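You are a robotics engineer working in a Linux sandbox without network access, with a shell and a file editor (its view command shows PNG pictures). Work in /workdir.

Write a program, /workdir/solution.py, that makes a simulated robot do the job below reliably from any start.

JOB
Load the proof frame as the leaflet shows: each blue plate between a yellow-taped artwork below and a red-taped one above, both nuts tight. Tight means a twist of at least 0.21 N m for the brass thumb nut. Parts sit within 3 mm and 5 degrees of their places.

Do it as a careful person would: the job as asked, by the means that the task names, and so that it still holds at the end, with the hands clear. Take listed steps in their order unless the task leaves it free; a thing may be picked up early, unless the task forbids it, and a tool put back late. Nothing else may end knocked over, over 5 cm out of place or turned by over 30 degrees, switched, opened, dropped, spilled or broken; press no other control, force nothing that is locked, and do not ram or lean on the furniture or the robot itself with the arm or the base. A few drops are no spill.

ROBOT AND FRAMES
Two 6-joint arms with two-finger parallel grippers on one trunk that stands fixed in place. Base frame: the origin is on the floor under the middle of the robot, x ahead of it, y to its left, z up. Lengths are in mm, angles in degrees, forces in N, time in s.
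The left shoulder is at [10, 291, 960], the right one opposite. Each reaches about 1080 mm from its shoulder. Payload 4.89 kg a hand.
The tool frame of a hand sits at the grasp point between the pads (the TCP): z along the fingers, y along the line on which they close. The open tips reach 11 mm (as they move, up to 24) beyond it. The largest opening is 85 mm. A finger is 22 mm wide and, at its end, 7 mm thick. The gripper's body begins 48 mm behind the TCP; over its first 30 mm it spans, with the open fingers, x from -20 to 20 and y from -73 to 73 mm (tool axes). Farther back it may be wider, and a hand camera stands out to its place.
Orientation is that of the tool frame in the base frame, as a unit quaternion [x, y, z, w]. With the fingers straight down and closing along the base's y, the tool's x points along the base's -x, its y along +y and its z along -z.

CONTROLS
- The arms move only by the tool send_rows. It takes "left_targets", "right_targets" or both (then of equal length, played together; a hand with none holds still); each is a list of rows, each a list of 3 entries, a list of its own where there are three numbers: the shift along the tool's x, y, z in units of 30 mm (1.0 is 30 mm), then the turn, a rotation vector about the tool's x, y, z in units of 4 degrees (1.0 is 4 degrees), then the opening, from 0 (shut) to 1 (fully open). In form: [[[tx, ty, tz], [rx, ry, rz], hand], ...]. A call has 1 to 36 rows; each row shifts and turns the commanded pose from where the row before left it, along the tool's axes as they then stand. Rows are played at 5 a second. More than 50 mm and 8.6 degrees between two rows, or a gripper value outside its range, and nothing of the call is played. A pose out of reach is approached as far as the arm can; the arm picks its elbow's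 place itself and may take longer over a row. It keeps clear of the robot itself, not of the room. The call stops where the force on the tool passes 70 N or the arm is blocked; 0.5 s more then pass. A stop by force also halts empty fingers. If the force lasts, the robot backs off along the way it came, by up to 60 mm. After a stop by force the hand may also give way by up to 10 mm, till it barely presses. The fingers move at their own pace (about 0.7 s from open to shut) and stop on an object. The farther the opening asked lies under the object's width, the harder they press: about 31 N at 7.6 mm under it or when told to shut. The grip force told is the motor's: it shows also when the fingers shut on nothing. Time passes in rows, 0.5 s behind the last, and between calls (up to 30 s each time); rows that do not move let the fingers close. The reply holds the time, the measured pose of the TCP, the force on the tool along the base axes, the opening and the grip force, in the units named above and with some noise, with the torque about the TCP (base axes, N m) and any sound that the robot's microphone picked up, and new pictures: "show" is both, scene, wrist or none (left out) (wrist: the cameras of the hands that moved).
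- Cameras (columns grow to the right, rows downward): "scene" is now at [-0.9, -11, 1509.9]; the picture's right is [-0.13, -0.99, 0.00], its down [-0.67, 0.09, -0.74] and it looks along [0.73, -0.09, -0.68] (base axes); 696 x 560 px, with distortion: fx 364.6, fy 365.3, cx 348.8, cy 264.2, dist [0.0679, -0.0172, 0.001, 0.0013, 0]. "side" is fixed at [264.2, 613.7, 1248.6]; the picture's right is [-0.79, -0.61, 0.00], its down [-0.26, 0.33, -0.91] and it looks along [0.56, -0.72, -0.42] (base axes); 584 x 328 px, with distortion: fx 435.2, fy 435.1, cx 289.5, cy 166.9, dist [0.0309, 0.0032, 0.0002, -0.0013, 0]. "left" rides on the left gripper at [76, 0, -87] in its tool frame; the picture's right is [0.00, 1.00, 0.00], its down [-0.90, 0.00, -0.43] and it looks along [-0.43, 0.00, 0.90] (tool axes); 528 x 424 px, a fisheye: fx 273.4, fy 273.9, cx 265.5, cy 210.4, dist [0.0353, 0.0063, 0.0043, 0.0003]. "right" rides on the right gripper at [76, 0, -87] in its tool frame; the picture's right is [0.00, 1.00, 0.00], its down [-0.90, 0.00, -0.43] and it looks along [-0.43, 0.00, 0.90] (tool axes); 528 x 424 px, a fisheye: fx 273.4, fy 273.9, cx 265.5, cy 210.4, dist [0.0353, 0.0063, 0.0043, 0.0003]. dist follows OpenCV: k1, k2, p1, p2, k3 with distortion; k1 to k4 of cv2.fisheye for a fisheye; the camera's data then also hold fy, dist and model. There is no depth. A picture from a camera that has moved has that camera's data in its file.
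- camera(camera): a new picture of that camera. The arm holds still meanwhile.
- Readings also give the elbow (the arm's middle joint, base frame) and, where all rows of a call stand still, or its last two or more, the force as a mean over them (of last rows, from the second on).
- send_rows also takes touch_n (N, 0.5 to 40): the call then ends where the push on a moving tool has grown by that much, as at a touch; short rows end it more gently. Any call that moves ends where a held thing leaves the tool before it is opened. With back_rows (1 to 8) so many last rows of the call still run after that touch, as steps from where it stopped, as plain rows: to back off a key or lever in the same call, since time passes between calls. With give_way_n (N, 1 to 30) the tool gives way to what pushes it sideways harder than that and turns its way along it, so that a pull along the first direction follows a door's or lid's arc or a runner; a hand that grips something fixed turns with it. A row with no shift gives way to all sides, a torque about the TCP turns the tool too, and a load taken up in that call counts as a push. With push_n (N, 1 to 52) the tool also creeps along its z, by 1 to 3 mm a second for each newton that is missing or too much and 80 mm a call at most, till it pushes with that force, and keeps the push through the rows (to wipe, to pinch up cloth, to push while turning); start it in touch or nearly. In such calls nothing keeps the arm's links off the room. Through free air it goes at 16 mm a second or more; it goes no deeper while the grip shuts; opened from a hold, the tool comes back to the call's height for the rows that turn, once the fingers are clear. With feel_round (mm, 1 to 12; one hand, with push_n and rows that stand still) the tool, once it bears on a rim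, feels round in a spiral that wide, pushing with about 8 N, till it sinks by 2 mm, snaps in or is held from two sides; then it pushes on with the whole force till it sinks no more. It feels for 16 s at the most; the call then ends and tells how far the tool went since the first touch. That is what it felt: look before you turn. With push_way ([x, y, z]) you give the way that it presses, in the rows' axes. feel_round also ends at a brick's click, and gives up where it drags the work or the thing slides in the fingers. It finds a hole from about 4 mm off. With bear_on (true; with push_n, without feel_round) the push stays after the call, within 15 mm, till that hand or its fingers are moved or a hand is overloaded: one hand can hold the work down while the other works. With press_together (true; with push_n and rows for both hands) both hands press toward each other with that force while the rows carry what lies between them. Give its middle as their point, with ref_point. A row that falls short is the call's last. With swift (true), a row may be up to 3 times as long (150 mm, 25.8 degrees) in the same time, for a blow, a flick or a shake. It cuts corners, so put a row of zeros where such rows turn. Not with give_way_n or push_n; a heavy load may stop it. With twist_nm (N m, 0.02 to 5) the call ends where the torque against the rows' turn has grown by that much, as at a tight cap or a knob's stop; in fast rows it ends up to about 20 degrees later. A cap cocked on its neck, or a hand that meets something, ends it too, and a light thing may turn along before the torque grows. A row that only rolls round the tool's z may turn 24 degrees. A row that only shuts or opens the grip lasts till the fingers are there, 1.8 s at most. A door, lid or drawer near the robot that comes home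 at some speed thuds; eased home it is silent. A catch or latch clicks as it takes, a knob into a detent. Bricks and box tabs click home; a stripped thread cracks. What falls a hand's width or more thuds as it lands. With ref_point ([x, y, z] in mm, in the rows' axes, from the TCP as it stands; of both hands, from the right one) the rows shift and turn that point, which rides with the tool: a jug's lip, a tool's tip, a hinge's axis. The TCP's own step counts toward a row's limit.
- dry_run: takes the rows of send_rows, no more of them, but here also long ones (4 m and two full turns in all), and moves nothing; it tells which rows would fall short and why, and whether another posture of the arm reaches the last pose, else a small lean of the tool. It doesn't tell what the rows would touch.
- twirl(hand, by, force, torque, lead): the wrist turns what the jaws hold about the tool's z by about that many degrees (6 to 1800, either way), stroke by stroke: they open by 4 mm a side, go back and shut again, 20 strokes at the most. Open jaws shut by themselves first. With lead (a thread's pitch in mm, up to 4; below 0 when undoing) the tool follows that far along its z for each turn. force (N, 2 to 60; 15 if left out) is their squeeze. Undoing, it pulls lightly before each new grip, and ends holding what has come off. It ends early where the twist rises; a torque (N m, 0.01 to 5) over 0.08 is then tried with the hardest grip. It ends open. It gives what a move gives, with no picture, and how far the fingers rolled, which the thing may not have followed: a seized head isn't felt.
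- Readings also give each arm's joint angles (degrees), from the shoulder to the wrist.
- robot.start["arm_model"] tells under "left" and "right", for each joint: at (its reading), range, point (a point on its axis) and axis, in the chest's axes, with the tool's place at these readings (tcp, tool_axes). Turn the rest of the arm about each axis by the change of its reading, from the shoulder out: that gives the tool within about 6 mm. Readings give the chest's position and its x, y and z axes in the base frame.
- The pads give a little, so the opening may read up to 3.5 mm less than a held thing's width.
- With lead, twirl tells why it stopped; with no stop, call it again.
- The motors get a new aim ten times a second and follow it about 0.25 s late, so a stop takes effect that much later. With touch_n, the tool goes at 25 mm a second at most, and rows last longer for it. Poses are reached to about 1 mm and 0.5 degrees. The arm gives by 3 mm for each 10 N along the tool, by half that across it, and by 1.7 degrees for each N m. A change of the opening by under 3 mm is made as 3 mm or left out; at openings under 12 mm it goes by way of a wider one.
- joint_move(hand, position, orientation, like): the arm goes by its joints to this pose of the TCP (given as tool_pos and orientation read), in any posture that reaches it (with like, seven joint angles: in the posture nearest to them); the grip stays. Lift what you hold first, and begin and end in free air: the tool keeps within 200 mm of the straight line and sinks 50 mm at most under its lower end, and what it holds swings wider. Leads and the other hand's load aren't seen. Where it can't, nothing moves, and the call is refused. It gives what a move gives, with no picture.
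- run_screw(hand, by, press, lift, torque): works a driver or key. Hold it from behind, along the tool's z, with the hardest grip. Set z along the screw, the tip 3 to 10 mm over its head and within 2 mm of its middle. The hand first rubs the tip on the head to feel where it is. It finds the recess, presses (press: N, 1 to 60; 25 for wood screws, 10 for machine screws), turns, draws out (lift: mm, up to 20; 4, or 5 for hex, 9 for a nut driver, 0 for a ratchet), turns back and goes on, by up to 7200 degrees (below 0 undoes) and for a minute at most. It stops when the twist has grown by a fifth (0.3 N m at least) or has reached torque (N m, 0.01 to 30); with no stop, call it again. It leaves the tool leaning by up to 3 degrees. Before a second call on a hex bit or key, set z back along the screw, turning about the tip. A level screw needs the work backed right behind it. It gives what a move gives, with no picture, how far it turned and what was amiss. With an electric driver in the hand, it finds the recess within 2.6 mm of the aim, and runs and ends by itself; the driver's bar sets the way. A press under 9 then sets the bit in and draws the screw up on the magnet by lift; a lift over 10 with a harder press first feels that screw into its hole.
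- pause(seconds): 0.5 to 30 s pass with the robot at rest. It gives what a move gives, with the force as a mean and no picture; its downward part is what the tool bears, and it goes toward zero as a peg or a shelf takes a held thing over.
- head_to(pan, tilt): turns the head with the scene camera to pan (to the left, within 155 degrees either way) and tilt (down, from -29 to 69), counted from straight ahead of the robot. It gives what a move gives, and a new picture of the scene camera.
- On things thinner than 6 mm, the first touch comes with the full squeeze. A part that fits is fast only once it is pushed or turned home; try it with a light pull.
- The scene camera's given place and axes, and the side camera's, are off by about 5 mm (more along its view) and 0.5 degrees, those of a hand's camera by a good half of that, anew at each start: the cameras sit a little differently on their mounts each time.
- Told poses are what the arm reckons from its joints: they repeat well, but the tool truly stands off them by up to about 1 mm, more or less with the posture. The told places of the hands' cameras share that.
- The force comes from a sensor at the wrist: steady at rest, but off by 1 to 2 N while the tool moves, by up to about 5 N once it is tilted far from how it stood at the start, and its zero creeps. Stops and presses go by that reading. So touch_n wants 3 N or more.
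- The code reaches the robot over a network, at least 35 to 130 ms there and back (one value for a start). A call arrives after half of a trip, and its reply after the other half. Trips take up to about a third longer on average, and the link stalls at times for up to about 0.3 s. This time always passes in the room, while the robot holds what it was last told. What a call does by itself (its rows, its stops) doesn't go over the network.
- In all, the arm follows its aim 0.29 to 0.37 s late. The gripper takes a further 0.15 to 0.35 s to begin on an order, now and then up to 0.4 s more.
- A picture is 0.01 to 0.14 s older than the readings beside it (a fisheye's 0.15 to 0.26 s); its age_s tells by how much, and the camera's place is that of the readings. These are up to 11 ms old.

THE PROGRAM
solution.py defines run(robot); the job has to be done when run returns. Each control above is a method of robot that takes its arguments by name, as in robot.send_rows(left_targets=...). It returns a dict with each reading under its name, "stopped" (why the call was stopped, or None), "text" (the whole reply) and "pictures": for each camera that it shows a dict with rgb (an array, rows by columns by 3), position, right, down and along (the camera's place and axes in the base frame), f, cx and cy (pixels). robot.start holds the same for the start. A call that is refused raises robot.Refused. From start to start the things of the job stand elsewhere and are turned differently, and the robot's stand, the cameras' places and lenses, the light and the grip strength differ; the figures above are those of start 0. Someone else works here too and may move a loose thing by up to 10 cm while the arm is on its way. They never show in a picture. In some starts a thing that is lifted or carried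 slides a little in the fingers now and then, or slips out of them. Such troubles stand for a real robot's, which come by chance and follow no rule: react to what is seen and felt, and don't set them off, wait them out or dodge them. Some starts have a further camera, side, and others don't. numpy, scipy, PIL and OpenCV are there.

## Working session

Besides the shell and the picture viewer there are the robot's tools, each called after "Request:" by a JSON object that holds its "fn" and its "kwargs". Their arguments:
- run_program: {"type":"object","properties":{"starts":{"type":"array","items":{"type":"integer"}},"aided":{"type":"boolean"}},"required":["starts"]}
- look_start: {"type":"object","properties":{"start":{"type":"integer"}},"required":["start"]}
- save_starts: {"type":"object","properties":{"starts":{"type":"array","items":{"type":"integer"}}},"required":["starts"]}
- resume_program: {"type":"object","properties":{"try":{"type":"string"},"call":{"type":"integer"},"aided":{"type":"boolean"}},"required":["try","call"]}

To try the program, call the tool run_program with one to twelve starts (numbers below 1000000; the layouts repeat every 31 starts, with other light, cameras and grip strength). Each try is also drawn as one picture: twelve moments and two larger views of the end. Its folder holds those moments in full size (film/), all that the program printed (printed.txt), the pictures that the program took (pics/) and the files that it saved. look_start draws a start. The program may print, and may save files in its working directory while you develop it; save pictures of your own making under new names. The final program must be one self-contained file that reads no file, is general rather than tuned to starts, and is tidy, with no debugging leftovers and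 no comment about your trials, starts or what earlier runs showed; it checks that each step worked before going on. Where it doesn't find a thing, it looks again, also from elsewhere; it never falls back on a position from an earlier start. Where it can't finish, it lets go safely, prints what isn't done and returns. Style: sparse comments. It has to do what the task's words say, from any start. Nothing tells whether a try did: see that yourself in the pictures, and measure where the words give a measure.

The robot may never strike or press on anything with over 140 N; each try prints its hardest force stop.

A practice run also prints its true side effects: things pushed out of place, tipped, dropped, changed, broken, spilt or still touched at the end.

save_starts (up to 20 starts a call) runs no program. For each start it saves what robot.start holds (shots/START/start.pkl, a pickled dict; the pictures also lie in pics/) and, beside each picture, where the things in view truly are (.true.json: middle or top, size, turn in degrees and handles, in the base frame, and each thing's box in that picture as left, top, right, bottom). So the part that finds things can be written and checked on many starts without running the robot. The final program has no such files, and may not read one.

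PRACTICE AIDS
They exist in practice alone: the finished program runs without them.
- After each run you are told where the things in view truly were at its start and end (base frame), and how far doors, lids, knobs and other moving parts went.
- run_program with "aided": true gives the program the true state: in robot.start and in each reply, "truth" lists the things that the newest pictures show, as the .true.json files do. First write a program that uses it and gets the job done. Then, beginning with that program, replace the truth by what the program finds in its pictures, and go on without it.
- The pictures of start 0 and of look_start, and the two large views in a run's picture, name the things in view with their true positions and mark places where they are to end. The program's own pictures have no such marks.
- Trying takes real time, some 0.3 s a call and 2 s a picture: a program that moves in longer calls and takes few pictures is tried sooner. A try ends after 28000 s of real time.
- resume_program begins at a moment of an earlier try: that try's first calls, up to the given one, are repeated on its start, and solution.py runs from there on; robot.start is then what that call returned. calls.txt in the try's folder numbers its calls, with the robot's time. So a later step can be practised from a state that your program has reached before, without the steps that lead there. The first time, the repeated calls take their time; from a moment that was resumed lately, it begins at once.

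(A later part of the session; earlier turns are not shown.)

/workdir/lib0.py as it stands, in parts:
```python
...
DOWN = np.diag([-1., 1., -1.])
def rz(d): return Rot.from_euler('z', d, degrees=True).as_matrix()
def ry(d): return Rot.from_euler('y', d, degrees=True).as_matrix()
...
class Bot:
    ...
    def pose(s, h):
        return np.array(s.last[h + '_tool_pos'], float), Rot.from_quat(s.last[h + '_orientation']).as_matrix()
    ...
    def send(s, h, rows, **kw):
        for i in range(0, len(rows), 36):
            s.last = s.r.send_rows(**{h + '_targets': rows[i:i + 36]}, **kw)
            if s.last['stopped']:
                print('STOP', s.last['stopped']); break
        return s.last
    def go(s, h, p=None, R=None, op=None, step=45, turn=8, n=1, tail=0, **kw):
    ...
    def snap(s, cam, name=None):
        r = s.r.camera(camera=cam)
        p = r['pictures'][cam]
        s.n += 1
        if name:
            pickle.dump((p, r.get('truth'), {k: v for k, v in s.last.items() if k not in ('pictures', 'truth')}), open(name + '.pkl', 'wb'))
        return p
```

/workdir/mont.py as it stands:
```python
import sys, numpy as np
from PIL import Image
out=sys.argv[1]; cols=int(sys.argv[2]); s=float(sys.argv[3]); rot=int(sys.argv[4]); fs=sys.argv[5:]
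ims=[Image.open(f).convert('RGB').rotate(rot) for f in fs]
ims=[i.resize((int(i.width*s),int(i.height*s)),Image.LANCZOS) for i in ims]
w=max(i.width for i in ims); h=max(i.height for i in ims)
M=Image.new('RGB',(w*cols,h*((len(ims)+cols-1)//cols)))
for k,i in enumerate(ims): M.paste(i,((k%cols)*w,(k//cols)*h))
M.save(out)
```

View /workdir/tmp/a.png

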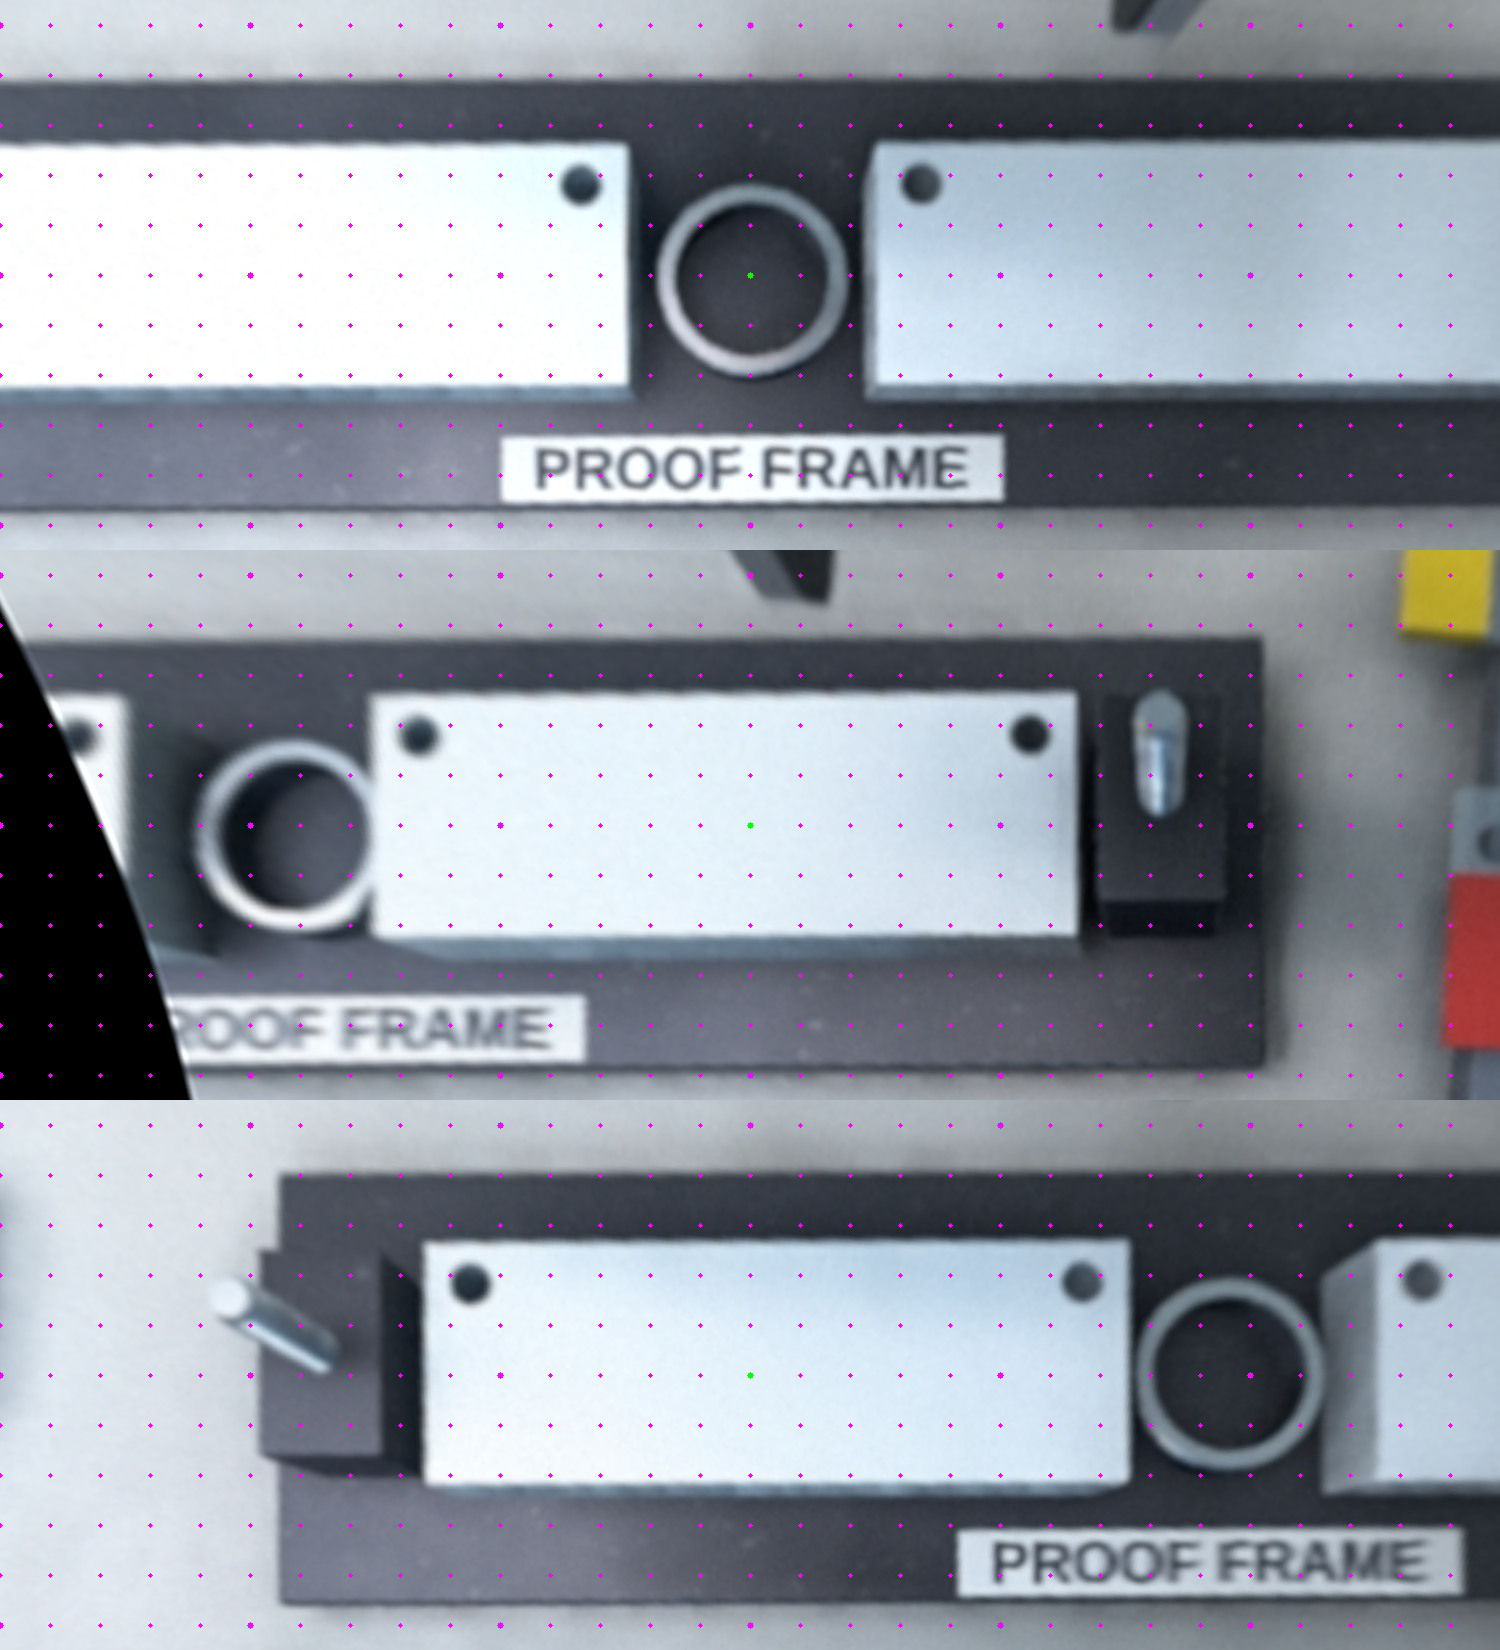

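View /workdir/tmp/b.png

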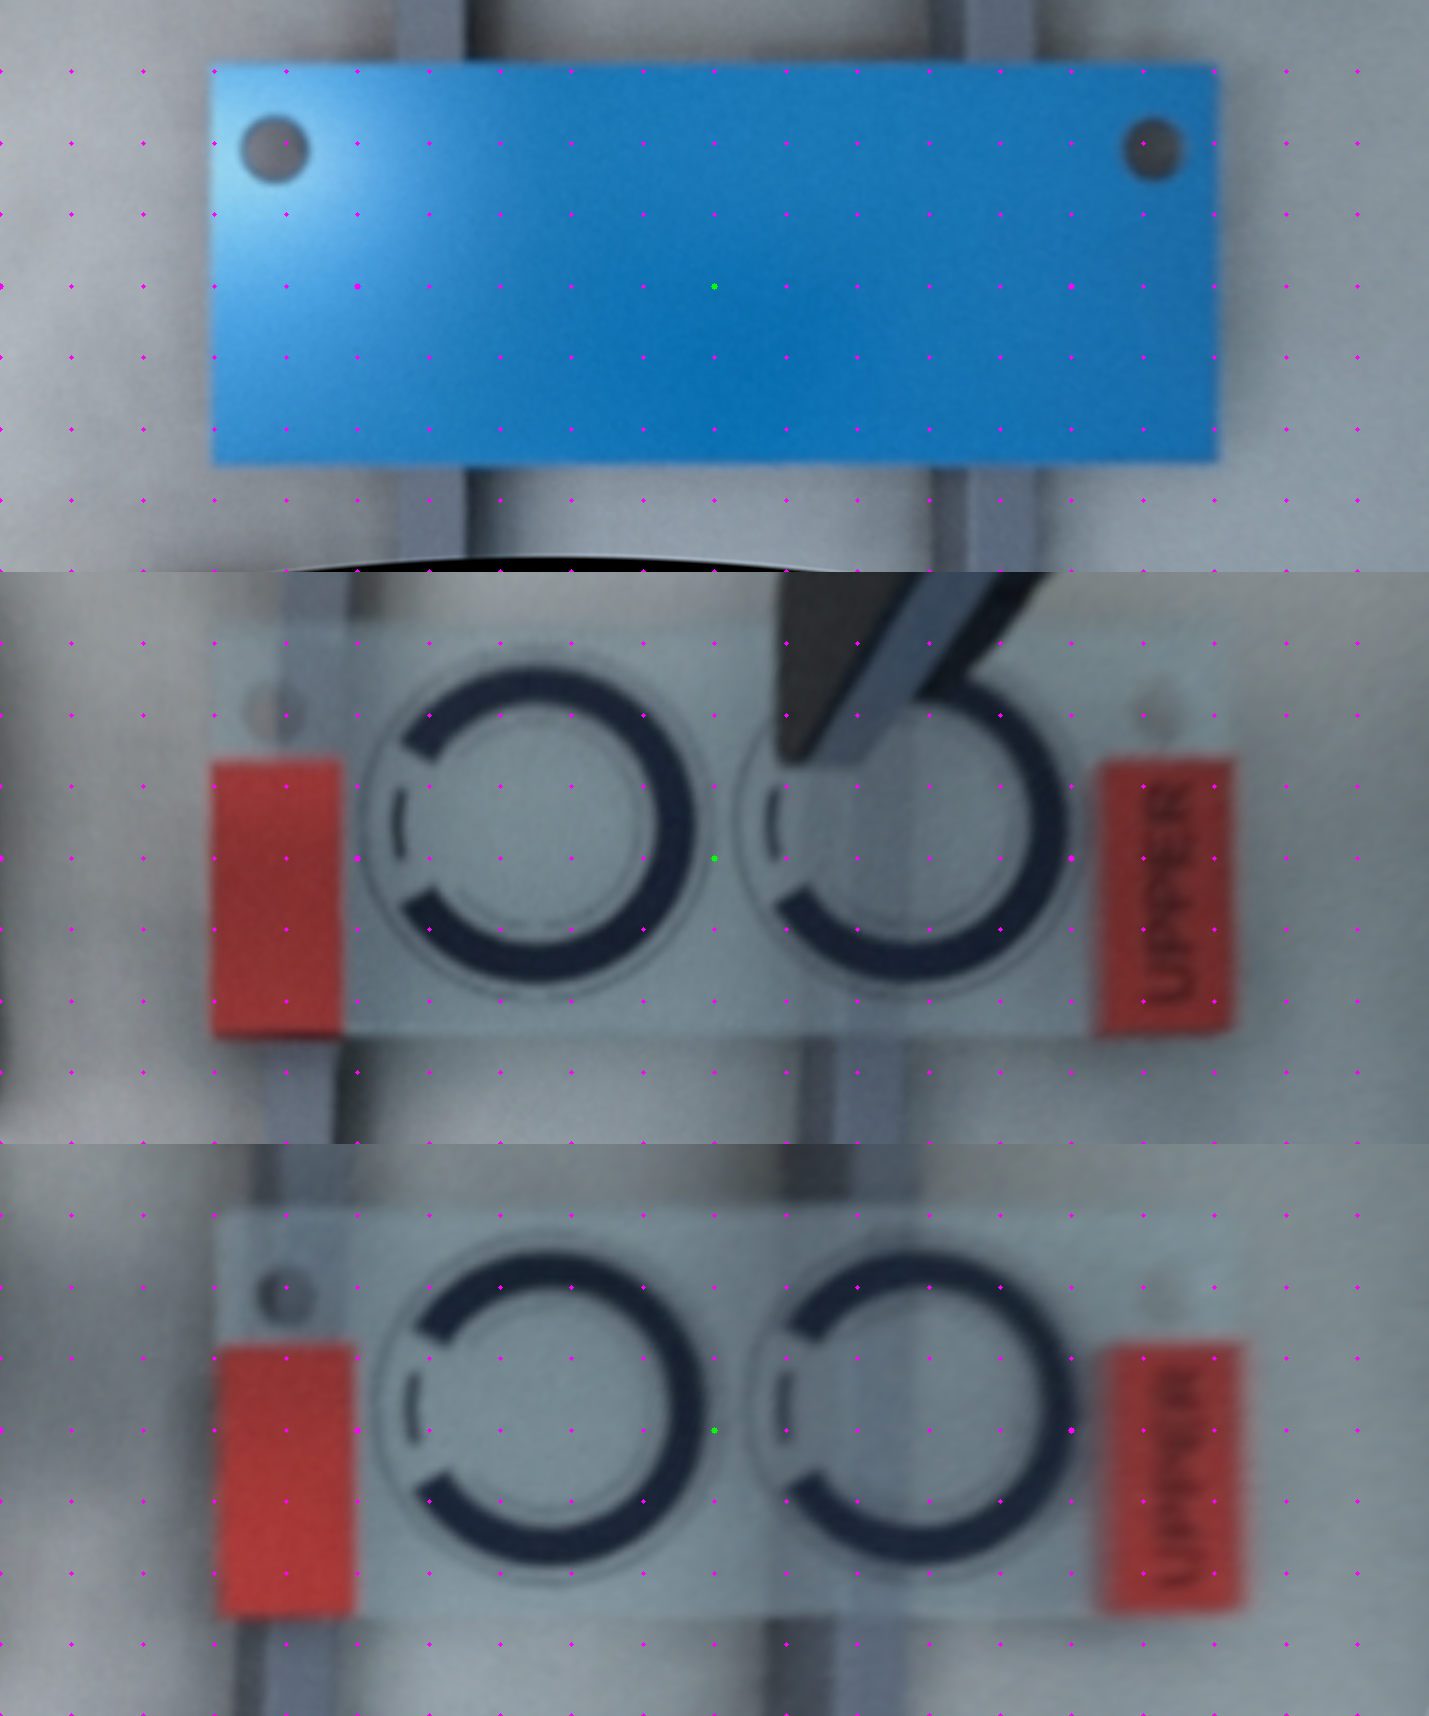

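```bash
cd /workdir; cat lib0.py > solution.py; cat >> solution.py <<'E'

def tr(r,name):
    return [(t['centre'],t['yaw'],t['tilt'],t['foot_top_z']) for t in r['truth']['things'] if name in t['name']] if isinstance(r['truth'],dict) else [(t['centre'],t['yaw'],t['tilt'],t['foot_top_z']) for t in r['truth'] if name in t['name']]
def run(robot):
    b = Bot(robot)
    h='left'
    R=rz(-90)@DOWN
    b.go(h,[700,360,800],R)
    for op in (85,70,56,40,29,15,0):
        b.go(h,[700,360,772],R,op=op,tail=4)
        r=b.go(h,[700,360,745],R,step=1,touch_n=4)
        r=robot.pause(seconds=0.6); b.last=r
        print('TIP',op,r['left_opening'],r['left_tool_pos'],r['left_force'])
        b.go(h,[700,360,775],R)
    b.go(h,[700,360,830],R,op=70)
    for name,c,yaw,ops in (('blue',(812,175),-94,(57,54,50,0)),('yellow',(696,190),-92,(57,54,50,0))):
        R=rz(yaw)@DOWN
        b.go(h,[*c,830],R,op=68,tail=1); b.snap(h)
        b.go(h,[*c,769],R,step=15,tail=1); b.snap(h)
        for op in ops[:2]:
            b.go(h,op=op,tail=4)
        b.go(h,[*c,830],R,step=15,tail=1)
        r=robot.camera(camera=h); print(tr(r,name)); robot.camera(camera='side')
        for op in ops[2:]:
            r=b.go(h,op=op,tail=4); print(r['text'])
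            r=robot.camera(camera=h); print(tr(r,name))
        b.go(h,[*c,770],R,step=15,tail=1)
        b.go(h,op=68,tail=4)
        b.go(h,[*c,830],R,tail=1)
    b.go(h,[700,360,900],R)
E
```

```text
(no output)
```

Request:
{"fn": "run_program", "kwargs": {"starts": [0], "aided": true}}

```text
start 0: the program ran to its end; ended at 97 s after 63 calls; force stops 0; side effects: none; picture: runs/004_start0/film.png
truly, at the start (base frame, mm): proof frame base middle [812.0, -187.0, 771.0], turned -85.0 degrees; yellow-taped lower artwork middle [696.0, 200.0, 755.0], turned -92.0 degrees; red-taped upper artwork middle [925.0, 184.0, 755.0], turned -91.0 degrees; small blue test plate middle [812.0, 167.0, 754.0], turned -94.0 degrees; register pin middle [700.0, 27.0, 757.0], turned -90.0 degrees; register pin middle [700.0, -18.0, 757.0], turned -90.0 degrees; yellow-taped lower artwork middle [908.0, -485.0, 755.0], turned -89.0 degrees; red-taped upper artwork middle [821.0, -502.0, 755.0], turned -88.0 degrees; small blue test plate middle [723.0, -485.0, 754.0], turned -90.0 degrees; register pin middle [700.0, -63.0, 757.0], turned -90.0 degrees; register pin middle [700.0, -108.0, 757.0], turned -90.0 degrees; orange light meter middle [658.0, -408.0, 750.0], turned -165.0 degrees; clear pressure lid middle [940.0, -150.0, 758.0], turned -90.0 degrees; brass thumb nut middle [680.0, -185.0, 747.0], turned 160.0 degrees; brass thumb nut middle [686.0, -337.0, 747.0], turned -113.0 degrees
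truly, at the end (base frame, mm): proof frame base middle [812.0, -187.0, 771.0], turned -85.0 degrees; yellow-taped lower artwork middle [697.0, 201.0, 755.0], turned -93.0 degrees; red-taped upper artwork middle [925.0, 184.0, 755.0], turned -91.0 degrees; small blue test plate middle [811.0, 166.0, 754.0], turned -94.0 degrees; register pin middle [700.0, 27.0, 757.0], turned -90.0 degrees; register pin middle [700.0, -18.0, 757.0], turned -90.0 degrees; yellow-taped lower artwork middle [908.0, -485.0, 755.0], turned -89.0 degrees; red-taped upper artwork middle [821.0, -502.0, 755.0], turned -88.0 degrees; small blue test plate middle [723.0, -485.0, 754.0], turned -90.0 degrees; register pin middle [700.0, -63.0, 757.0], turned -90.0 degrees; register pin middle [700.0, -108.0, 757.0], turned -90.0 degrees; orange light meter middle [658.0, -408.0, 750.0], turned -165.0 degrees; clear pressure lid middle [940.0, -150.0, 758.0], turned -90.0 degrees; brass thumb nut middle [680.0, -185.0, 747.0], turned 160.0 degrees; brass thumb nut middle [686.0, -337.0, 747.0], turned -113.0 degrees; red mesh tin middle [755.0, 690.0, 749.0], turned -90.0 degrees
os: [696.0, 191.5, 829.6]
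left_orientation: [0.72, 0.694, -0.001, 0.002]
left_force: [0.3, 0.3, -0.9]
left_mean force: [0.3, 0.27, -1.28]
left_moment: [-0.06, 0.04, -0.01]
left_opening: 55.9
left_gripper_force: 17.7
left_joint angles: [8.2, 35.6, 0.0, 91.1, 126.8, 89.7, -83.9]
left_elbow: [304.0, 378.1, 1305.9]
right_tool_pos: [498.1, -374.2, 1008.4]
right_orientation: [0.0, 1.0, 0.0, 0.0]
right_force: [0.4, 0.5, 0.7]
right_mean force: [0.36, 0.6, 0.61]
right_moment: [-0.07, 0.07, 0.0]
right_opening: 85.2
right_gripper_force: 0.0
right_joint angles: [-11.8, -6.7, 0.0, 116.3, 109.6, 90.0, -11.8]
right_elbow: [12.9, -403.1, 1382.1]
left joints allow a turn about the tool's z of: [90.0, -250.0]
chest position: [-0.0, -0.1, 960.1]
chest axes: [[1.0, 0.0, 0.0], [0.0, 1.0, 0.0], [0.0, 0.0, 1.0]]
head pan, tilt: [-7.3, 42.7]
[([697.0, 202.0, 816.0], -93.0, 1, [814.0, 818.0]), ([908.0, -485.0, 755.0], -89.0, 0, [754.0, 757.0])]
go left [696.  191.5 829.6] err [ 0.  -0.1 -0.1] [0. 0. 0.] F [0.4, 0.2, -1.5] M [-0.04, 0.05, -0.01] op 55.9 29.9 t 89.8
clock: 89.8
left_tool_pos: [696.0, 191.4, 829.5]
left_orientation: [0.72, 0.694, -0.001, 0.002]
left_force: [0.4, 0.2, -1.5]
left_mean force: [0.31, 0.26, -1.29]
left_moment: [-0.04, 0.05, -0.01]
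left_opening: 55.9
left_gripper_force: 29.9
left_joint angles: [8.2, 35.6, 0.0, 91.1, 126.8, 89.7, -83.9]
left_elbow: [304.0, 378.1, 1305.9]
right_tool_pos: [498.1, -374.2, 1008.4]
right_orientation: [0.0, 1.0, 0.0, 0.0]
right_force: [0.3, 0.6, 0.5]
right_mean force: [0.34, 0.61, 0.62]
right_moment: [-0.07, 0.05, 0.01]
right_opening: 85.2
right_gripper_force: 0.1
right_joint angles: [-11.8, -6.7, 0.0, 116.3, 109.6, 90.0, -11.8]
right_elbow: [12.9, -403.1, 1382.1]
left joints allow a turn about the tool's z of: [90.0, -250.0]
chest position: [-0.0, -0.1, 960.1]
chest axes: [[1.0, 0.0, 0.0], [0.0, 1.0, 0.0], [0.0, 0.0, 1.0]]
head pan, tilt: [-7.3, 42.7]
[([697.0, 202.0, 816.0], -93.0, 1, [814.0, 818.0]), ([908.0, -485.0, 755.0], -89.0, 0, [754.0, 757.0])]
go left [696. 190. 770.] err [ 0.2 -0.1  0.1] [ 0.2 -0.  -0.1] F [1.0, 0.8, -0.2] M [-0.11, 0.16, 0.01] op 55.9 29.6 t 91.7
go left [696.2 189.9 770.1] err [0.  0.1 0. ] [0. 0. 0.] F [0.9, 0.6, 0.3] M [-0.07, 0.14, 0.0] op 67.7 0.0 t 93.8
go left [696. 190. 830.] err [ 0.3 -0.1  0.2] [ 0.2 -0.  -0.1] F [0.3, 0.5, 0.3] M [-0.08, 0.04, -0.01] op 67.7 0.1 t 95.1
go left [700. 360. 900.] err [-0.6  0.2 -1. ] [-0.4  0.1  0.4] F [0.3, 1.3, -0.2] M [-0.19, 0.02, 0.0] op 67.7 0.0 t 96.8
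```

```bash
cd /workdir; grep -E "^(go|TIP|STOP|\[)" runs/004_start0/printed.txt | cut -c1-200; ls runs/004_start0/pics | grep png
```

```text
go left [700. 360. 800.] err [ 0.  -0.2 -0.4] [-0.3 -0.2 -0.1] F [0.6, 0.1, -0.8] M [0.01, 0.07, 0.0] op 85.2 0.1 t 3.1
go left [700. 360. 772.] err [ 0.2  0.  -0.3] [ 0.3  0.3 -0. ] F [-0.3, 0.4, 0.0] M [-0.05, -0.03, 0.0] op 85.2 0.1 t 4.9
STOP stopped in row 24 (left hand): the force on the tool changed by as much as was asked; the commanded pose now lies on the row's line, as far along as the tool got
go left [700. 360. 745.] err [0.3 0.  5.9] [ 0.2 -0.1 -0. ] F [1.1, 0.3, 0.4] M [-0.04, 0.17, 0.0] op 85.2 0.0 t 10.2
TIP 85 85.2 [700.4, 360.0, 750.9] [1.1, -0.1, 0.4]
go left [700. 360. 775.] err [-0.3  0.2  0.1] [-0.2 -0.2 -0. ] F [0.1, 0.1, -0.7] M [0.0, 0.03, 0.01] op 85.2 0.1 t 12.3
go left [700. 360. 772.] err [-0.1  0.  -0.1] [-0.2  0.3 -0. ] F [0.2, 0.3, -0.5] M [-0.04, 0.02, 0.01] op 70.4 0.0 t 14.0
STOP stopped in row 19 (left hand): the force on the tool changed by as much as was asked; the commanded pose now lies on the row's line, as far along as the tool got
go left [700. 360. 745.] err [ 0.2 -0.1 11.2] [-0.1  0.1 -0. ] F [1.1, -0.2, 0.8] M [0.01, 0.15, -0.03] op 70.4 0.4 t 18.4
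TIP 70 70.4 [700.2, 359.9, 756.2] [1.4, -0.1, 0.1]
go left [700. 360. 775.] err [-0.3  0.2 -0.4] [ 0.4  0.1 -0. ] F [0.2, 0.1, -0.3] M [-0.02, 0.05, -0.01] op 70.4 0.0 t 20.6
go left [700. 360. 772.] err [-0.1 -0.1  0.6] [-0.1  0.2 -0. ] F [0.5, 0.2, 0.3] M [-0.01, 0.08, 0.0] op 56.4 0.0 t 22.3
STOP stopped in row 17 (left hand): the force on the tool changed by as much as was asked; the commanded pose now lies on the row's line, as far along as the tool got
go left [700. 360. 745.] err [ 0.3  0.  14.7] [-0.2 -0.2 -0. ] F [-0.2, 0.6, 0.9] M [-0.07, 0.07, 0.0] op 56.4 0.0 t 26.3
TIP 56 56.4 [700.4, 360.0, 759.8] [0.2, 0.3, 0.6]
go left [700. 360. 775.] err [-0.9  0.  -0.6] [-0.2 -0.3 -0. ] F [0.6, 1.0, -0.8] M [-0.13, 0.08, 0.0] op 56.4 0.0 t 28.4
go left [700. 360. 772.] err [0.3 0.  0.6] [-0.2  0.2 -0. ] F [0.6, 0.2, 0.0] M [-0.03, 0.09, 0.01] op 40.5 0.1 t 30.1
STOP stopped in row 13 (left hand): the force on the tool changed by as much as was asked; the commanded pose now lies on the row's line, as far along as the tool got
go left [700. 360. 745.] err [ 0.2  0.1 17.4] [ 0.2  0.1 -0. ] F [0.6, 1.0, 0.7] M [-0.12, 0.09, 0.02] op 40.5 0.0 t 33.4
TIP 40 40.5 [700.2, 360.1, 762.5] [0.9, 0.7, 0.3]
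go left [700. 360. 775.] err [ 0.1  0.  -0.2] [-0.2  0.2 -0. ] F [0.6, 0.2, -0.3] M [-0.04, 0.1, -0.01] op 40.5 0.0 t 35.5
go left [700. 360. 772.] err [ 0.2  0.1 -0.3] [ 0.3 -0.3 -0. ] F [0.1, 0.4, -0.7] M [-0.07, 0.03, 0.01] op 29.2 0.1 t 37.2
STOP stopped in row 12 (left hand): the force on the tool changed by as much as was asked; the commanded pose now lies on the row's line, as far along as the tool got
go left [700. 360. 745.] err [ 0.4 -0.2 18.5] [ 0.3 -0.2 -0. ] F [0.7, 0.7, 0.9] M [-0.11, 0.17, 0.0] op 29.6 0.2 t 40.1
TIP 29 29.2 [700.5, 359.8, 763.5] [1.0, 0.7, 0.7]
go left [700. 360. 775.] err [-0.5  0.8 -0.1] [-0.3  0.3 -0. ] F [0.9, 0.4, 0.5] M [-0.05, 0.13, -0.01] op 29.2 0.1 t 42.3
go left [700. 360. 772.] err [ 0.3 -0.8  0. ] [ 0.2 -0.2 -0. ] F [0.0, 1.3, -0.6] M [-0.17, 0.01, 0.0] op 15.1 0.0 t 44.0
STOP stopped in row 11 (left hand): the force on the tool changed by as much as was asked; the commanded pose now lies on the row's line, as far along as the tool got
go left [700. 360. 745.] err [ 0.6 -0.9 19.2] [ 0.1 -0.2 -0. ] F [0.8, -0.2, -0.2] M [0.03, 0.13, 0.01] op 15.1 0.2 t 46.9
TIP 15 15.1 [700.6, 359.1, 764.2] [0.6, -0.2, -0.5]
go left [700. 360. 775.] err [-0.4  0.4 -0.4] [-0.3  0.3 -0. ] F [0.6, -0.5, -0.1] M [0.07, 0.1, -0.01] op 15.1 0.0 t 49.0
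go left [700. 360. 772.] err [0.2 0.2 0. ] [ 0.2 -0.1 -0. ] F [0.3, 0.9, -0.3] M [-0.12, 0.06, 0.0] op 0.0 22.4 t 50.7
STOP stopped in row 12 (left hand): the force on the tool changed by as much as was asked; the commanded pose now lies on the row's line, as far along as the tool got
go left [700. 360. 745.] err [ 0.3  0.3 18.8] [ 0.2 -0.1 -0. ] F [0.1, 1.3, 0.6] M [-0.19, 0.03, 0.0] op 0.0 21.9 t 53.6
TIP 0 0.0 [700.2, 360.2, 763.8] [0.3, 1.3, 0.2]
go left [700. 360. 775.] err [-0.1  0.4  0.2] [-0.3 -0.2 -0. ] F [0.6, 0.3, -0.8] M [-0.04, 0.08, -0.01] op 0.0 22.0 t 55.8
go left [700. 360. 830.] err [-0.3 -0.6 -0.7] [-0.   0.3 -0. ] F [0.3, 1.2, 0.0] M [-0.18, 0.06, -0.01] op 70.0 0.1 t 57.5
go left [812. 175. 830.] err [ 0.3 -0.5  1.1] [-0.1 -0.2  0.2] F [0.0, 0.7, -0.6] M [-0.09, 0.01, -0.01] op 70.0 0.0 t 59.6
go left [812. 175. 769.] err [ 0.4  1.  -0.1] [-0.2  0.  -0.3] F [0.7, 0.3, 0.2] M [-0.04, 0.1, -0.01] op 70.0 0.1 t 61.6
go left [812.4 176.  768.9] err [0.1 0.  0. ] [0. 0. 0.] F [0.7, 0.4, 0.3] M [-0.06, 0.1, -0.01] op 56.8 0.0 t 63.6
go left [812.5 176.  768.9] err [0.  0.  0.2] [0. 0. 0.] F [0.5, 0.3, 1.5] M [0.05, 0.15, 0.0] op 55.9 17.5 t 65.4
go left [812. 175. 830.] err [0.2 0.2 0.1] [0.1 0.4 0.3] F [1.0, 0.1, -0.6] M [-0.02, 0.16, -0.01] op 55.9 17.2 t 67.3
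[([811.0, 166.0, 816.0], -94.0, 0, [815.0, 816.0]), ([723.0, -485.0, 754.0], -90.0, 0, [754.0, 755.0])]
go left [812.2 175.2 830.1] err [ 0.   0.  -0.1] [0. 0. 0.] F [0.9, 0.7, -1.0] M [-0.09, 0.15, -0.01] op 55.9 17.1 t 69.4
[([811.0, 166.0, 816.0], -94.0, 0, [815.0, 816.0]), ([723.0, -485.0, 754.0], -90.0, 0, [754.0, 755.0])]
go left [812.2 175.2 830. ] err [-0.1  0.  -0.1] [-0.2 -0.5  0. ] F [0.9, 0.4, -1.1] M [-0.05, 0.14, -0.01] op 55.9 30.0 t 71.2
[([811.0, 166.0, 815.0], -94.0, 0, [815.0, 816.0]), ([723.0, -485.0, 754.0], -90.0, 0, [754.0, 755.0])]
go left [812. 175. 770.] err [ 0.   0.5 -0.3] [ 0.2  0.1 -0.1] F [0.5, 0.7, -0.9] M [-0.1, 0.06, 0.0] op 55.9 30.3 t 73.1
go left [812.  175.5 769.7] err [0.  0.1 0. ] [0. 0. 0.] F [0.6, 0.7, -0.2] M [-0.1, 0.08, -0.01] op 67.7 0.0 t 75.4
go left [812. 175. 830.] err [-0.3 -0.7  0.4] [ 0.2  0.1 -0.1] F [0.8, 0.9, -0.7] M [-0.12, 0.11, 0.0] op 68.0 0.0 t 76.7
go left [696. 190. 830.] err [ 0.2 -0.4 -0.1] [-0.2 -0.1 -0.1] F [0.5, 1.3, -0.8] M [-0.17, 0.07, 0.0] op 68.0 0.2 t 78.2
go left [696. 190. 769.] err [-0.3 -0.6 -0.1] [-0.3  0.   0.4] F [0.2, 0.5, 0.1] M [-0.07, 0.04, 0.01] op 68.0 0.2 t 80.2
go left [695.7 189.4 768.9] err [ 0.  -0.1  0.1] [ 0.5 -0.  -0. ] F [0.0, 0.5, -0.2] M [-0.07, 0.02, 0.01] op 56.8 0.1 t 82.5
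go left [695.7 189.3 769. ] err [0.  0.  0.2] [0. 0. 0.] F [-0.1, 0.8, 0.1] M [-0.13, 0.0, 0.01] op 55.9 18.1 t 84.2
go left [696. 190. 830.] err [ 0.1  1.5 -0.3] [-0.2 -0.1 -0.1] F [0.2, 0.0, -1.1] M [-0.01, 0.03, -0.01] op 55.9 17.3 t 86.1
[([697.0, 202.0, 816.0], -93.0, 1, [814.0, 818.0]), ([908.0, -485.0, 755.0], -89.0, 0, [754.0, 757.0])]
go left [696.1 191.5 829.7] err [-0.1  0.  -0.1] [0. 0. 0.] F [0.3, 0.3, -0.9] M [-0.06, 0.04, -0.01] op 55.9 17.7 t 88.0
[([697.0, 202.0, 816.0], -93.0, 1, [814.0, 818.0]), ([908.0, -485.0, 755.0], -89.0, 0, [754.0, 757.0])]
go left [696.  191.5 829.6] err [ 0.  -0.1 -0.1] [0. 0. 0.] F [0.4, 0.2, -1.5] M [-0.04, 0.05, -0.01] op 55.9 29.9 t 89.8
[([697.0, 202.0, 816.0], -93.0, 1, [814.0, 818.0]), ([908.0, -485.0, 755.0], -89.0, 0, [754.0, 757.0])]
go left [696. 190. 770.] err [ 0.2 -0.1  0.1] [ 0.2 -0.  -0.1] F [1.0, 0.8, -0.2] M [-0.11, 0.16, 0.01] op 55.9 29.6 t 91.7
go left [696.2 189.9 770.1] err [0.  0.1 0. ] [0. 0. 0.] F [0.9, 0.6, 0.3] M [-0.07, 0.14, 0.0] op 67.7 0.0 t 93.8
go left [696. 190. 830.] err [ 0.3 -0.1  0.2] [ 0.2 -0.  -0.1] F [0.3, 0.5, 0.3] M [-0.08, 0.04, -0.01] op 67.7 0.1 t 95.1
go left [700. 360. 900.] err [-0.6  0.2 -1. ] [-0.4  0.1  0.4] F [0.3, 1.3, -0.2] M [-0.19, 0.02, 0.0] op 67.7 0.0 t 96.8
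000_left.png
000_right.png
000_scene.png
000_side.png
040_left.png
042_left.png
047_left.png
048_side.png
050_left.png
053_left.png
059_left.png
061_left.png
066_left.png
067_side.png
070_left.png
072_left.png
```

```bash
cd /workdir; P=runs/004_start0/pics; python3 mont.py tmp/a.png 3 1.1 0 $P/040_left.png $P/042_left.png $P/047_left.png $P/059_left.png $P/061_left.png $P/066_left.png
```

```text
(no output)
```

View /workdir/tmp/a.png

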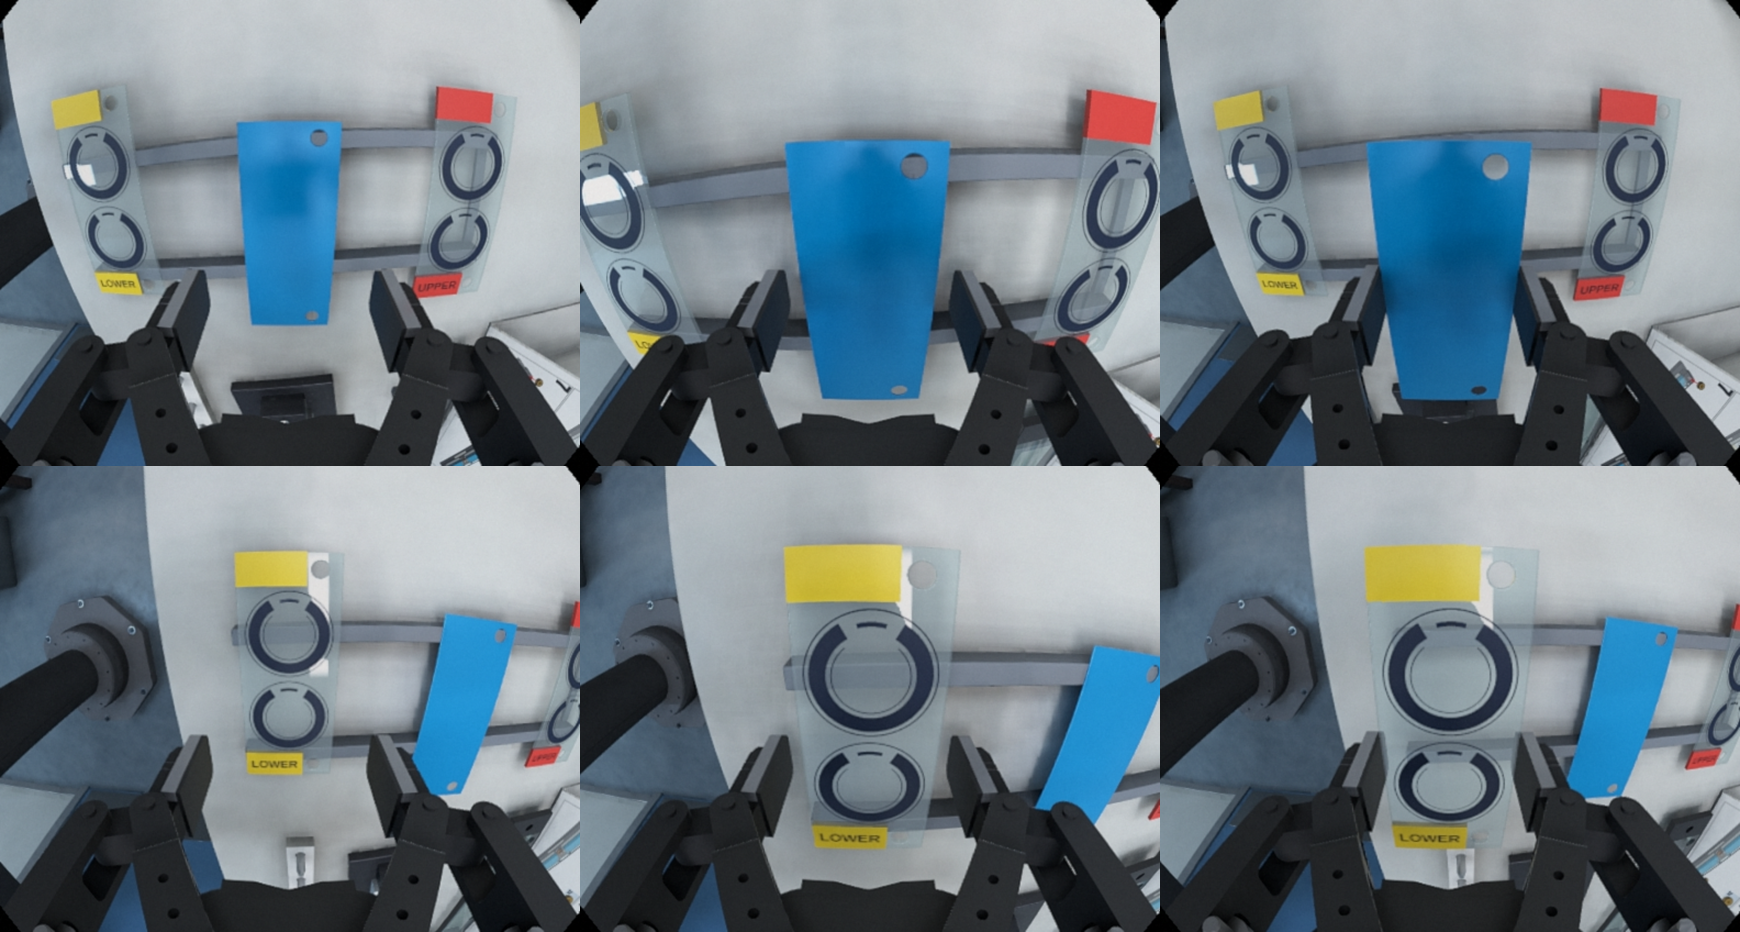

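```bash
cd /workdir; cat >> lib0.py <<'E'

def tr(r,name):
    T=r['truth']['things'] if isinstance(r['truth'],dict) else r['truth']
    return [(t['centre'],t['yaw'],t['tilt'],t['foot_top_z']) for t in T if name in t['name']]
def tip(w): return float(np.interp(w,[0,15,29,40,56,70,85],[23.8,24.2,23.5,22.5,19.8,16.2,10.9]))
E
cat lib0.py > solution.py; cat >> solution.py <<'E'

def run(robot):
    b = Bot(robot)
    h='left'
    R=rz(-90)@DOWN
    b.go(h,[700,360,830],R,op=68)
    for d in ([0,0,0],[.2,0,0],[.2,0,0],[.2,0,0],[.2,0,0],[-.2,0,0],[-.2,0,0],[-.2,0,0],[-.2,0,0],[0,.3,0],[0,.3,0],[0,-.3,0],[0,-.3,0],[0,0,.3],[0,0,.3],[0,0,-.3],[0,0,-.3],[20,0,0],[-20,0,0],[20,0,0],[-20,0,0]):
        r=b.send(h,[[list(np.array(d)/30),[0,0,0],b.open[h]]])
        p,Rm=b.pose(h); print('STEP',d,p,Rot.from_matrix(Rm@R.T).as_rotvec(degrees=True).round(2),r['clock'])
    for d in ([0,0,.2],[0,0,.2],[0,0,-.2],[0,0,-.2],[.2,0,0],[.2,0,0],[-.2,0,0],[-.2,0,0]):
        r=b.send(h,[[[0,0,0],list(np.array(d)/4),b.open[h]]])
        p,Rm=b.pose(h); print('TURN',d,p,Rot.from_matrix(Rm@R.T).as_rotvec(degrees=True).round(2),r['clock'])
    for name,c,yaw,q in (('yellow',(696,195),-92,(700,370)),('blue',(812,175),-94,(800,370))):
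        R=rz(yaw)@DOWN
        b.go(h,[*c,830],R,op=68,tail=1)
        b.go(h,[*c,773],R,step=15,tail=1)
        b.go(h,op=54,tail=4)
        b.go(h,[*c,800],R,step=15,tail=1)
        R=rz(-90)@DOWN
        b.go(h,[*q,800],R)
        b.go(h,[*q,761],R,step=10)
        b.go(h,op=62,tail=4)
        b.go(h,[*q,790],R,step=10)
        r=robot.camera(camera=h); print(tr(r,name))
        for dz,lean in ((0,0),(-1,0),(0,15),(0.5,0)):
            RR=R@ry(lean)
            c0=np.array([*q,740.])-RR[:,2]*tip(56)+[0,0,11*np.sin(np.radians(abs(lean)))]
            b.go(h,c0+[0,0,6],RR,op=62,step=10,tail=2)
            b.go(h,c0+[0,0,-5],RR,step=1,touch_n=3)
            z=b.pose(h)[0][2]
            b.go(h,[c0[0],c0[1],z+1.0+dz],RR)
            b.go(h,op=54,tail=4)
            b.go(h,c0+[0,0,15],RR,step=3,tail=1)
            r=robot.camera(camera=h); print('PINCH',name,dz,lean,tr(r,name),b.last['left_opening'])
            b.go(h,c0+[0,0,1],RR,step=3,tail=1)
            b.go(h,op=62,tail=4)
        b.go(h,[*q,830],R)
E
```

```text
(no output)
```

Request:
{"fn": "run_program", "kwargs": {"starts": [0], "aided": true}}

```text
start 0: the program ran to its end; ended at 168 s after 114 calls; force stops 0; side effects: none; picture: runs/005_start0/film.png
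truly, at the start (base frame, mm): proof frame base middle [812.0, -187.0, 771.0], turned -85.0 degrees; yellow-taped lower artwork middle [696.0, 200.0, 755.0], turned -92.0 degrees; red-taped upper artwork middle [925.0, 184.0, 755.0], turned -91.0 degrees; small blue test plate middle [812.0, 167.0, 754.0], turned -94.0 degrees; register pin middle [700.0, 27.0, 757.0], turned -90.0 degrees; register pin middle [700.0, -18.0, 757.0], turned -90.0 degrees; yellow-taped lower artwork middle [908.0, -485.0, 755.0], turned -89.0 degrees; red-taped upper artwork middle [821.0, -502.0, 755.0], turned -88.0 degrees; small blue test plate middle [723.0, -485.0, 754.0], turned -90.0 degrees; register pin middle [700.0, -63.0, 757.0], turned -90.0 degrees; register pin middle [700.0, -108.0, 757.0], turned -90.0 degrees; orange light meter middle [658.0, -408.0, 750.0], turned -165.0 degrees; clear pressure lid middle [940.0, -150.0, 758.0], turned -90.0 degrees; brass thumb nut middle [680.0, -185.0, 747.0], turned 160.0 degrees; brass thumb nut middle [686.0, -337.0, 747.0], turned -113.0 degrees
truly, at the end (base frame, mm): proof frame base middle [812.0, -187.0, 771.0], turned -85.0 degrees; yellow-taped lower artwork middle [700.0, 373.0, 741.0], turned -90.0 degrees; red-taped upper artwork middle [925.0, 184.0, 755.0], turned -91.0 degrees; small blue test plate middle [812.0, 167.0, 754.0], turned -94.0 degrees; register pin middle [700.0, 27.0, 757.0], turned -90.0 degrees; register pin middle [700.0, -18.0, 757.0], turned -90.0 degrees; yellow-taped lower artwork middle [908.0, -485.0, 755.0], turned -89.0 degrees; red-taped upper artwork middle [821.0, -502.0, 755.0], turned -88.0 degrees; small blue test plate middle [723.0, -485.0, 754.0], turned -90.0 degrees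; register pin middle [700.0, -63.0, 757.0], turned -90.0 degrees; register pin middle [700.0, -108.0, 757.0], turned -90.0 degrees; orange light meter middle [658.0, -408.0, 750.0], turned -165.0 degrees; clear pressure lid middle [940.0, -150.0, 758.0], turned -90.0 degrees; brass thumb nut middle [680.0, -185.0, 747.0], turned 160.0 degrees; brass thumb nut middle [686.0, -337.0, 747.0], turned -113.0 degrees; sample box leaflet middle [1086.0, 545.0, 873.0], turned -90.0 degrees
, -0.1] M [-0.13, 0.16, 0.0] op 62.4 0.1 t 139.9
go left [800.  364.9 768. ] err [ 0.3 -0.1 -0.1] [ 0.3  0.  -0.1] F [0.9, 0.3, -0.2] M [-0.04, 0.09, 0.01] op 62.4 0.2 t 141.4
STOP stopped in row 10 (left hand): the force on the tool changed by as much as was asked; the commanded pose now lies on the row's line, as far along as the tool got
go left [800.  364.9 757. ] err [ 0.2 -0.5  3.5] [ 0.3  0.  -0.1] F [0.0, -0.2, 0.3] M [0.0, -0.04, 0.0] op 62.4 0.2 t 143.9
go left [800.  364.9 761.5] err [ 0.3 -0.3 -0.1] [-0.3  0.1 -0.2] F [0.1, 0.4, -0.1] M [-0.09, -0.01, -0.01] op 62.4 0.0 t 144.8
go left [800.3 364.6 761.4] err [ 0.  -0.3  0.6] [-0.  -0.2 -0. ] F [-0.3, 0.1, 1.9] M [-0.07, -0.06, -0.02] op 54.4 0.0 t 147.0
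go left [800.  364.9 777. ] err [-0.1  0.7 -0.4] [-0.3  0.1 -0.2] F [0.8, 0.2, 0.5] M [-0.09, 0.09, 0.02] op 54.4 0.0 t 148.9
PINCH blue 0 15 [([812.0, 167.0, 754.0], -94.0, 0, [754.0, 755.0]), ([723.0, -485.0, 754.0], -90.0, 0, [754.0, 755.0])] 54.4
go left [800.  364.9 763. ] err [ 0.2  0.5 -0.4] [0.2 0.  0.4] F [1.0, 0.4, 0.2] M [-0.09, 0.11, 0.03] op 54.4 0.1 t 150.9
go left [800.2 365.4 762.6] err [0.  0.  0.1] [0. 0. 0.] F [0.6, 0.6, 0.1] M [-0.12, 0.07, 0.01] op 62.4 0.0 t 153.0
go left [800.  370.  765.8] err [-0.5 -0.4  0.5] [ 0.2  0.  -0.2] F [0.6, 0.0, 0.3] M [0.0, 0.1, -0.01] op 62.4 0.0 t 154.5
STOP stopped in row 11 (left hand): the force on the tool changed by as much as was asked; the commanded pose now lies on the row's line, as far along as the tool got
go left [800.  370.  754.8] err [-0.8 -0.3  3.4] [ 0.2  0.  -0.2] F [0.4, 1.2, 0.7] M [-0.18, 0.03, 0.01] op 62.4 0.1 t 157.3
go left [800.  370.  759.7] err [ 0.1 -0.4 -0.4] [ 0.1  0.1 -0.2] F [0.7, 0.6, 0.2] M [-0.09, 0.11, 0.0] op 62.4 0.0 t 158.2
go left [800.1 369.6 759.3] err [ 0.3 -0.2  0.9] [-0.5 -0.2  0. ] F [1.8, 0.1, 3.0] M [-0.04, 0.04, -0.03] op 54.4 0.7 t 160.4
go left [800.  370.  774.8] err [ 0.2  0.4 -0.7] [0.2 0.  0.4] F [-0.2, 1.6, 0.5] M [-0.24, -0.03, -0.02] op 54.4 0.0 t 162.3
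PINCH blue 0.5 0 [([812.0, 167.0, 754.0], -94.0, 0, [754.0, 755.0]), ([723.0, -485.0, 754.0], -90.0, 0, [754.0, 755.0])] 54.4
go left [800.  370.  760.8] err [0.4 0.4 0.1] [ 0.2  0.  -0.1] F [-0.4, 0.8, -0.1] M [-0.11, -0.06, 0.0] op 54.4 0.1 t 164.3
go left [800.4 370.4 760.9] err [0. 0. 0.] [0. 0. 0.] F [-0.5, 0.5, 0.0] M [-0.07, -0.08, 0.0] op 62.4 0.1 t 166.4
go left [800. 370. 830.] err [-0.9 -0.6 -0.3] [ 0.2  0.  -0.1] F [0.3, 0.8, 0.1] M [-0.11, 0.05, 0.0] op 62.4 0.0 t 167.6
```

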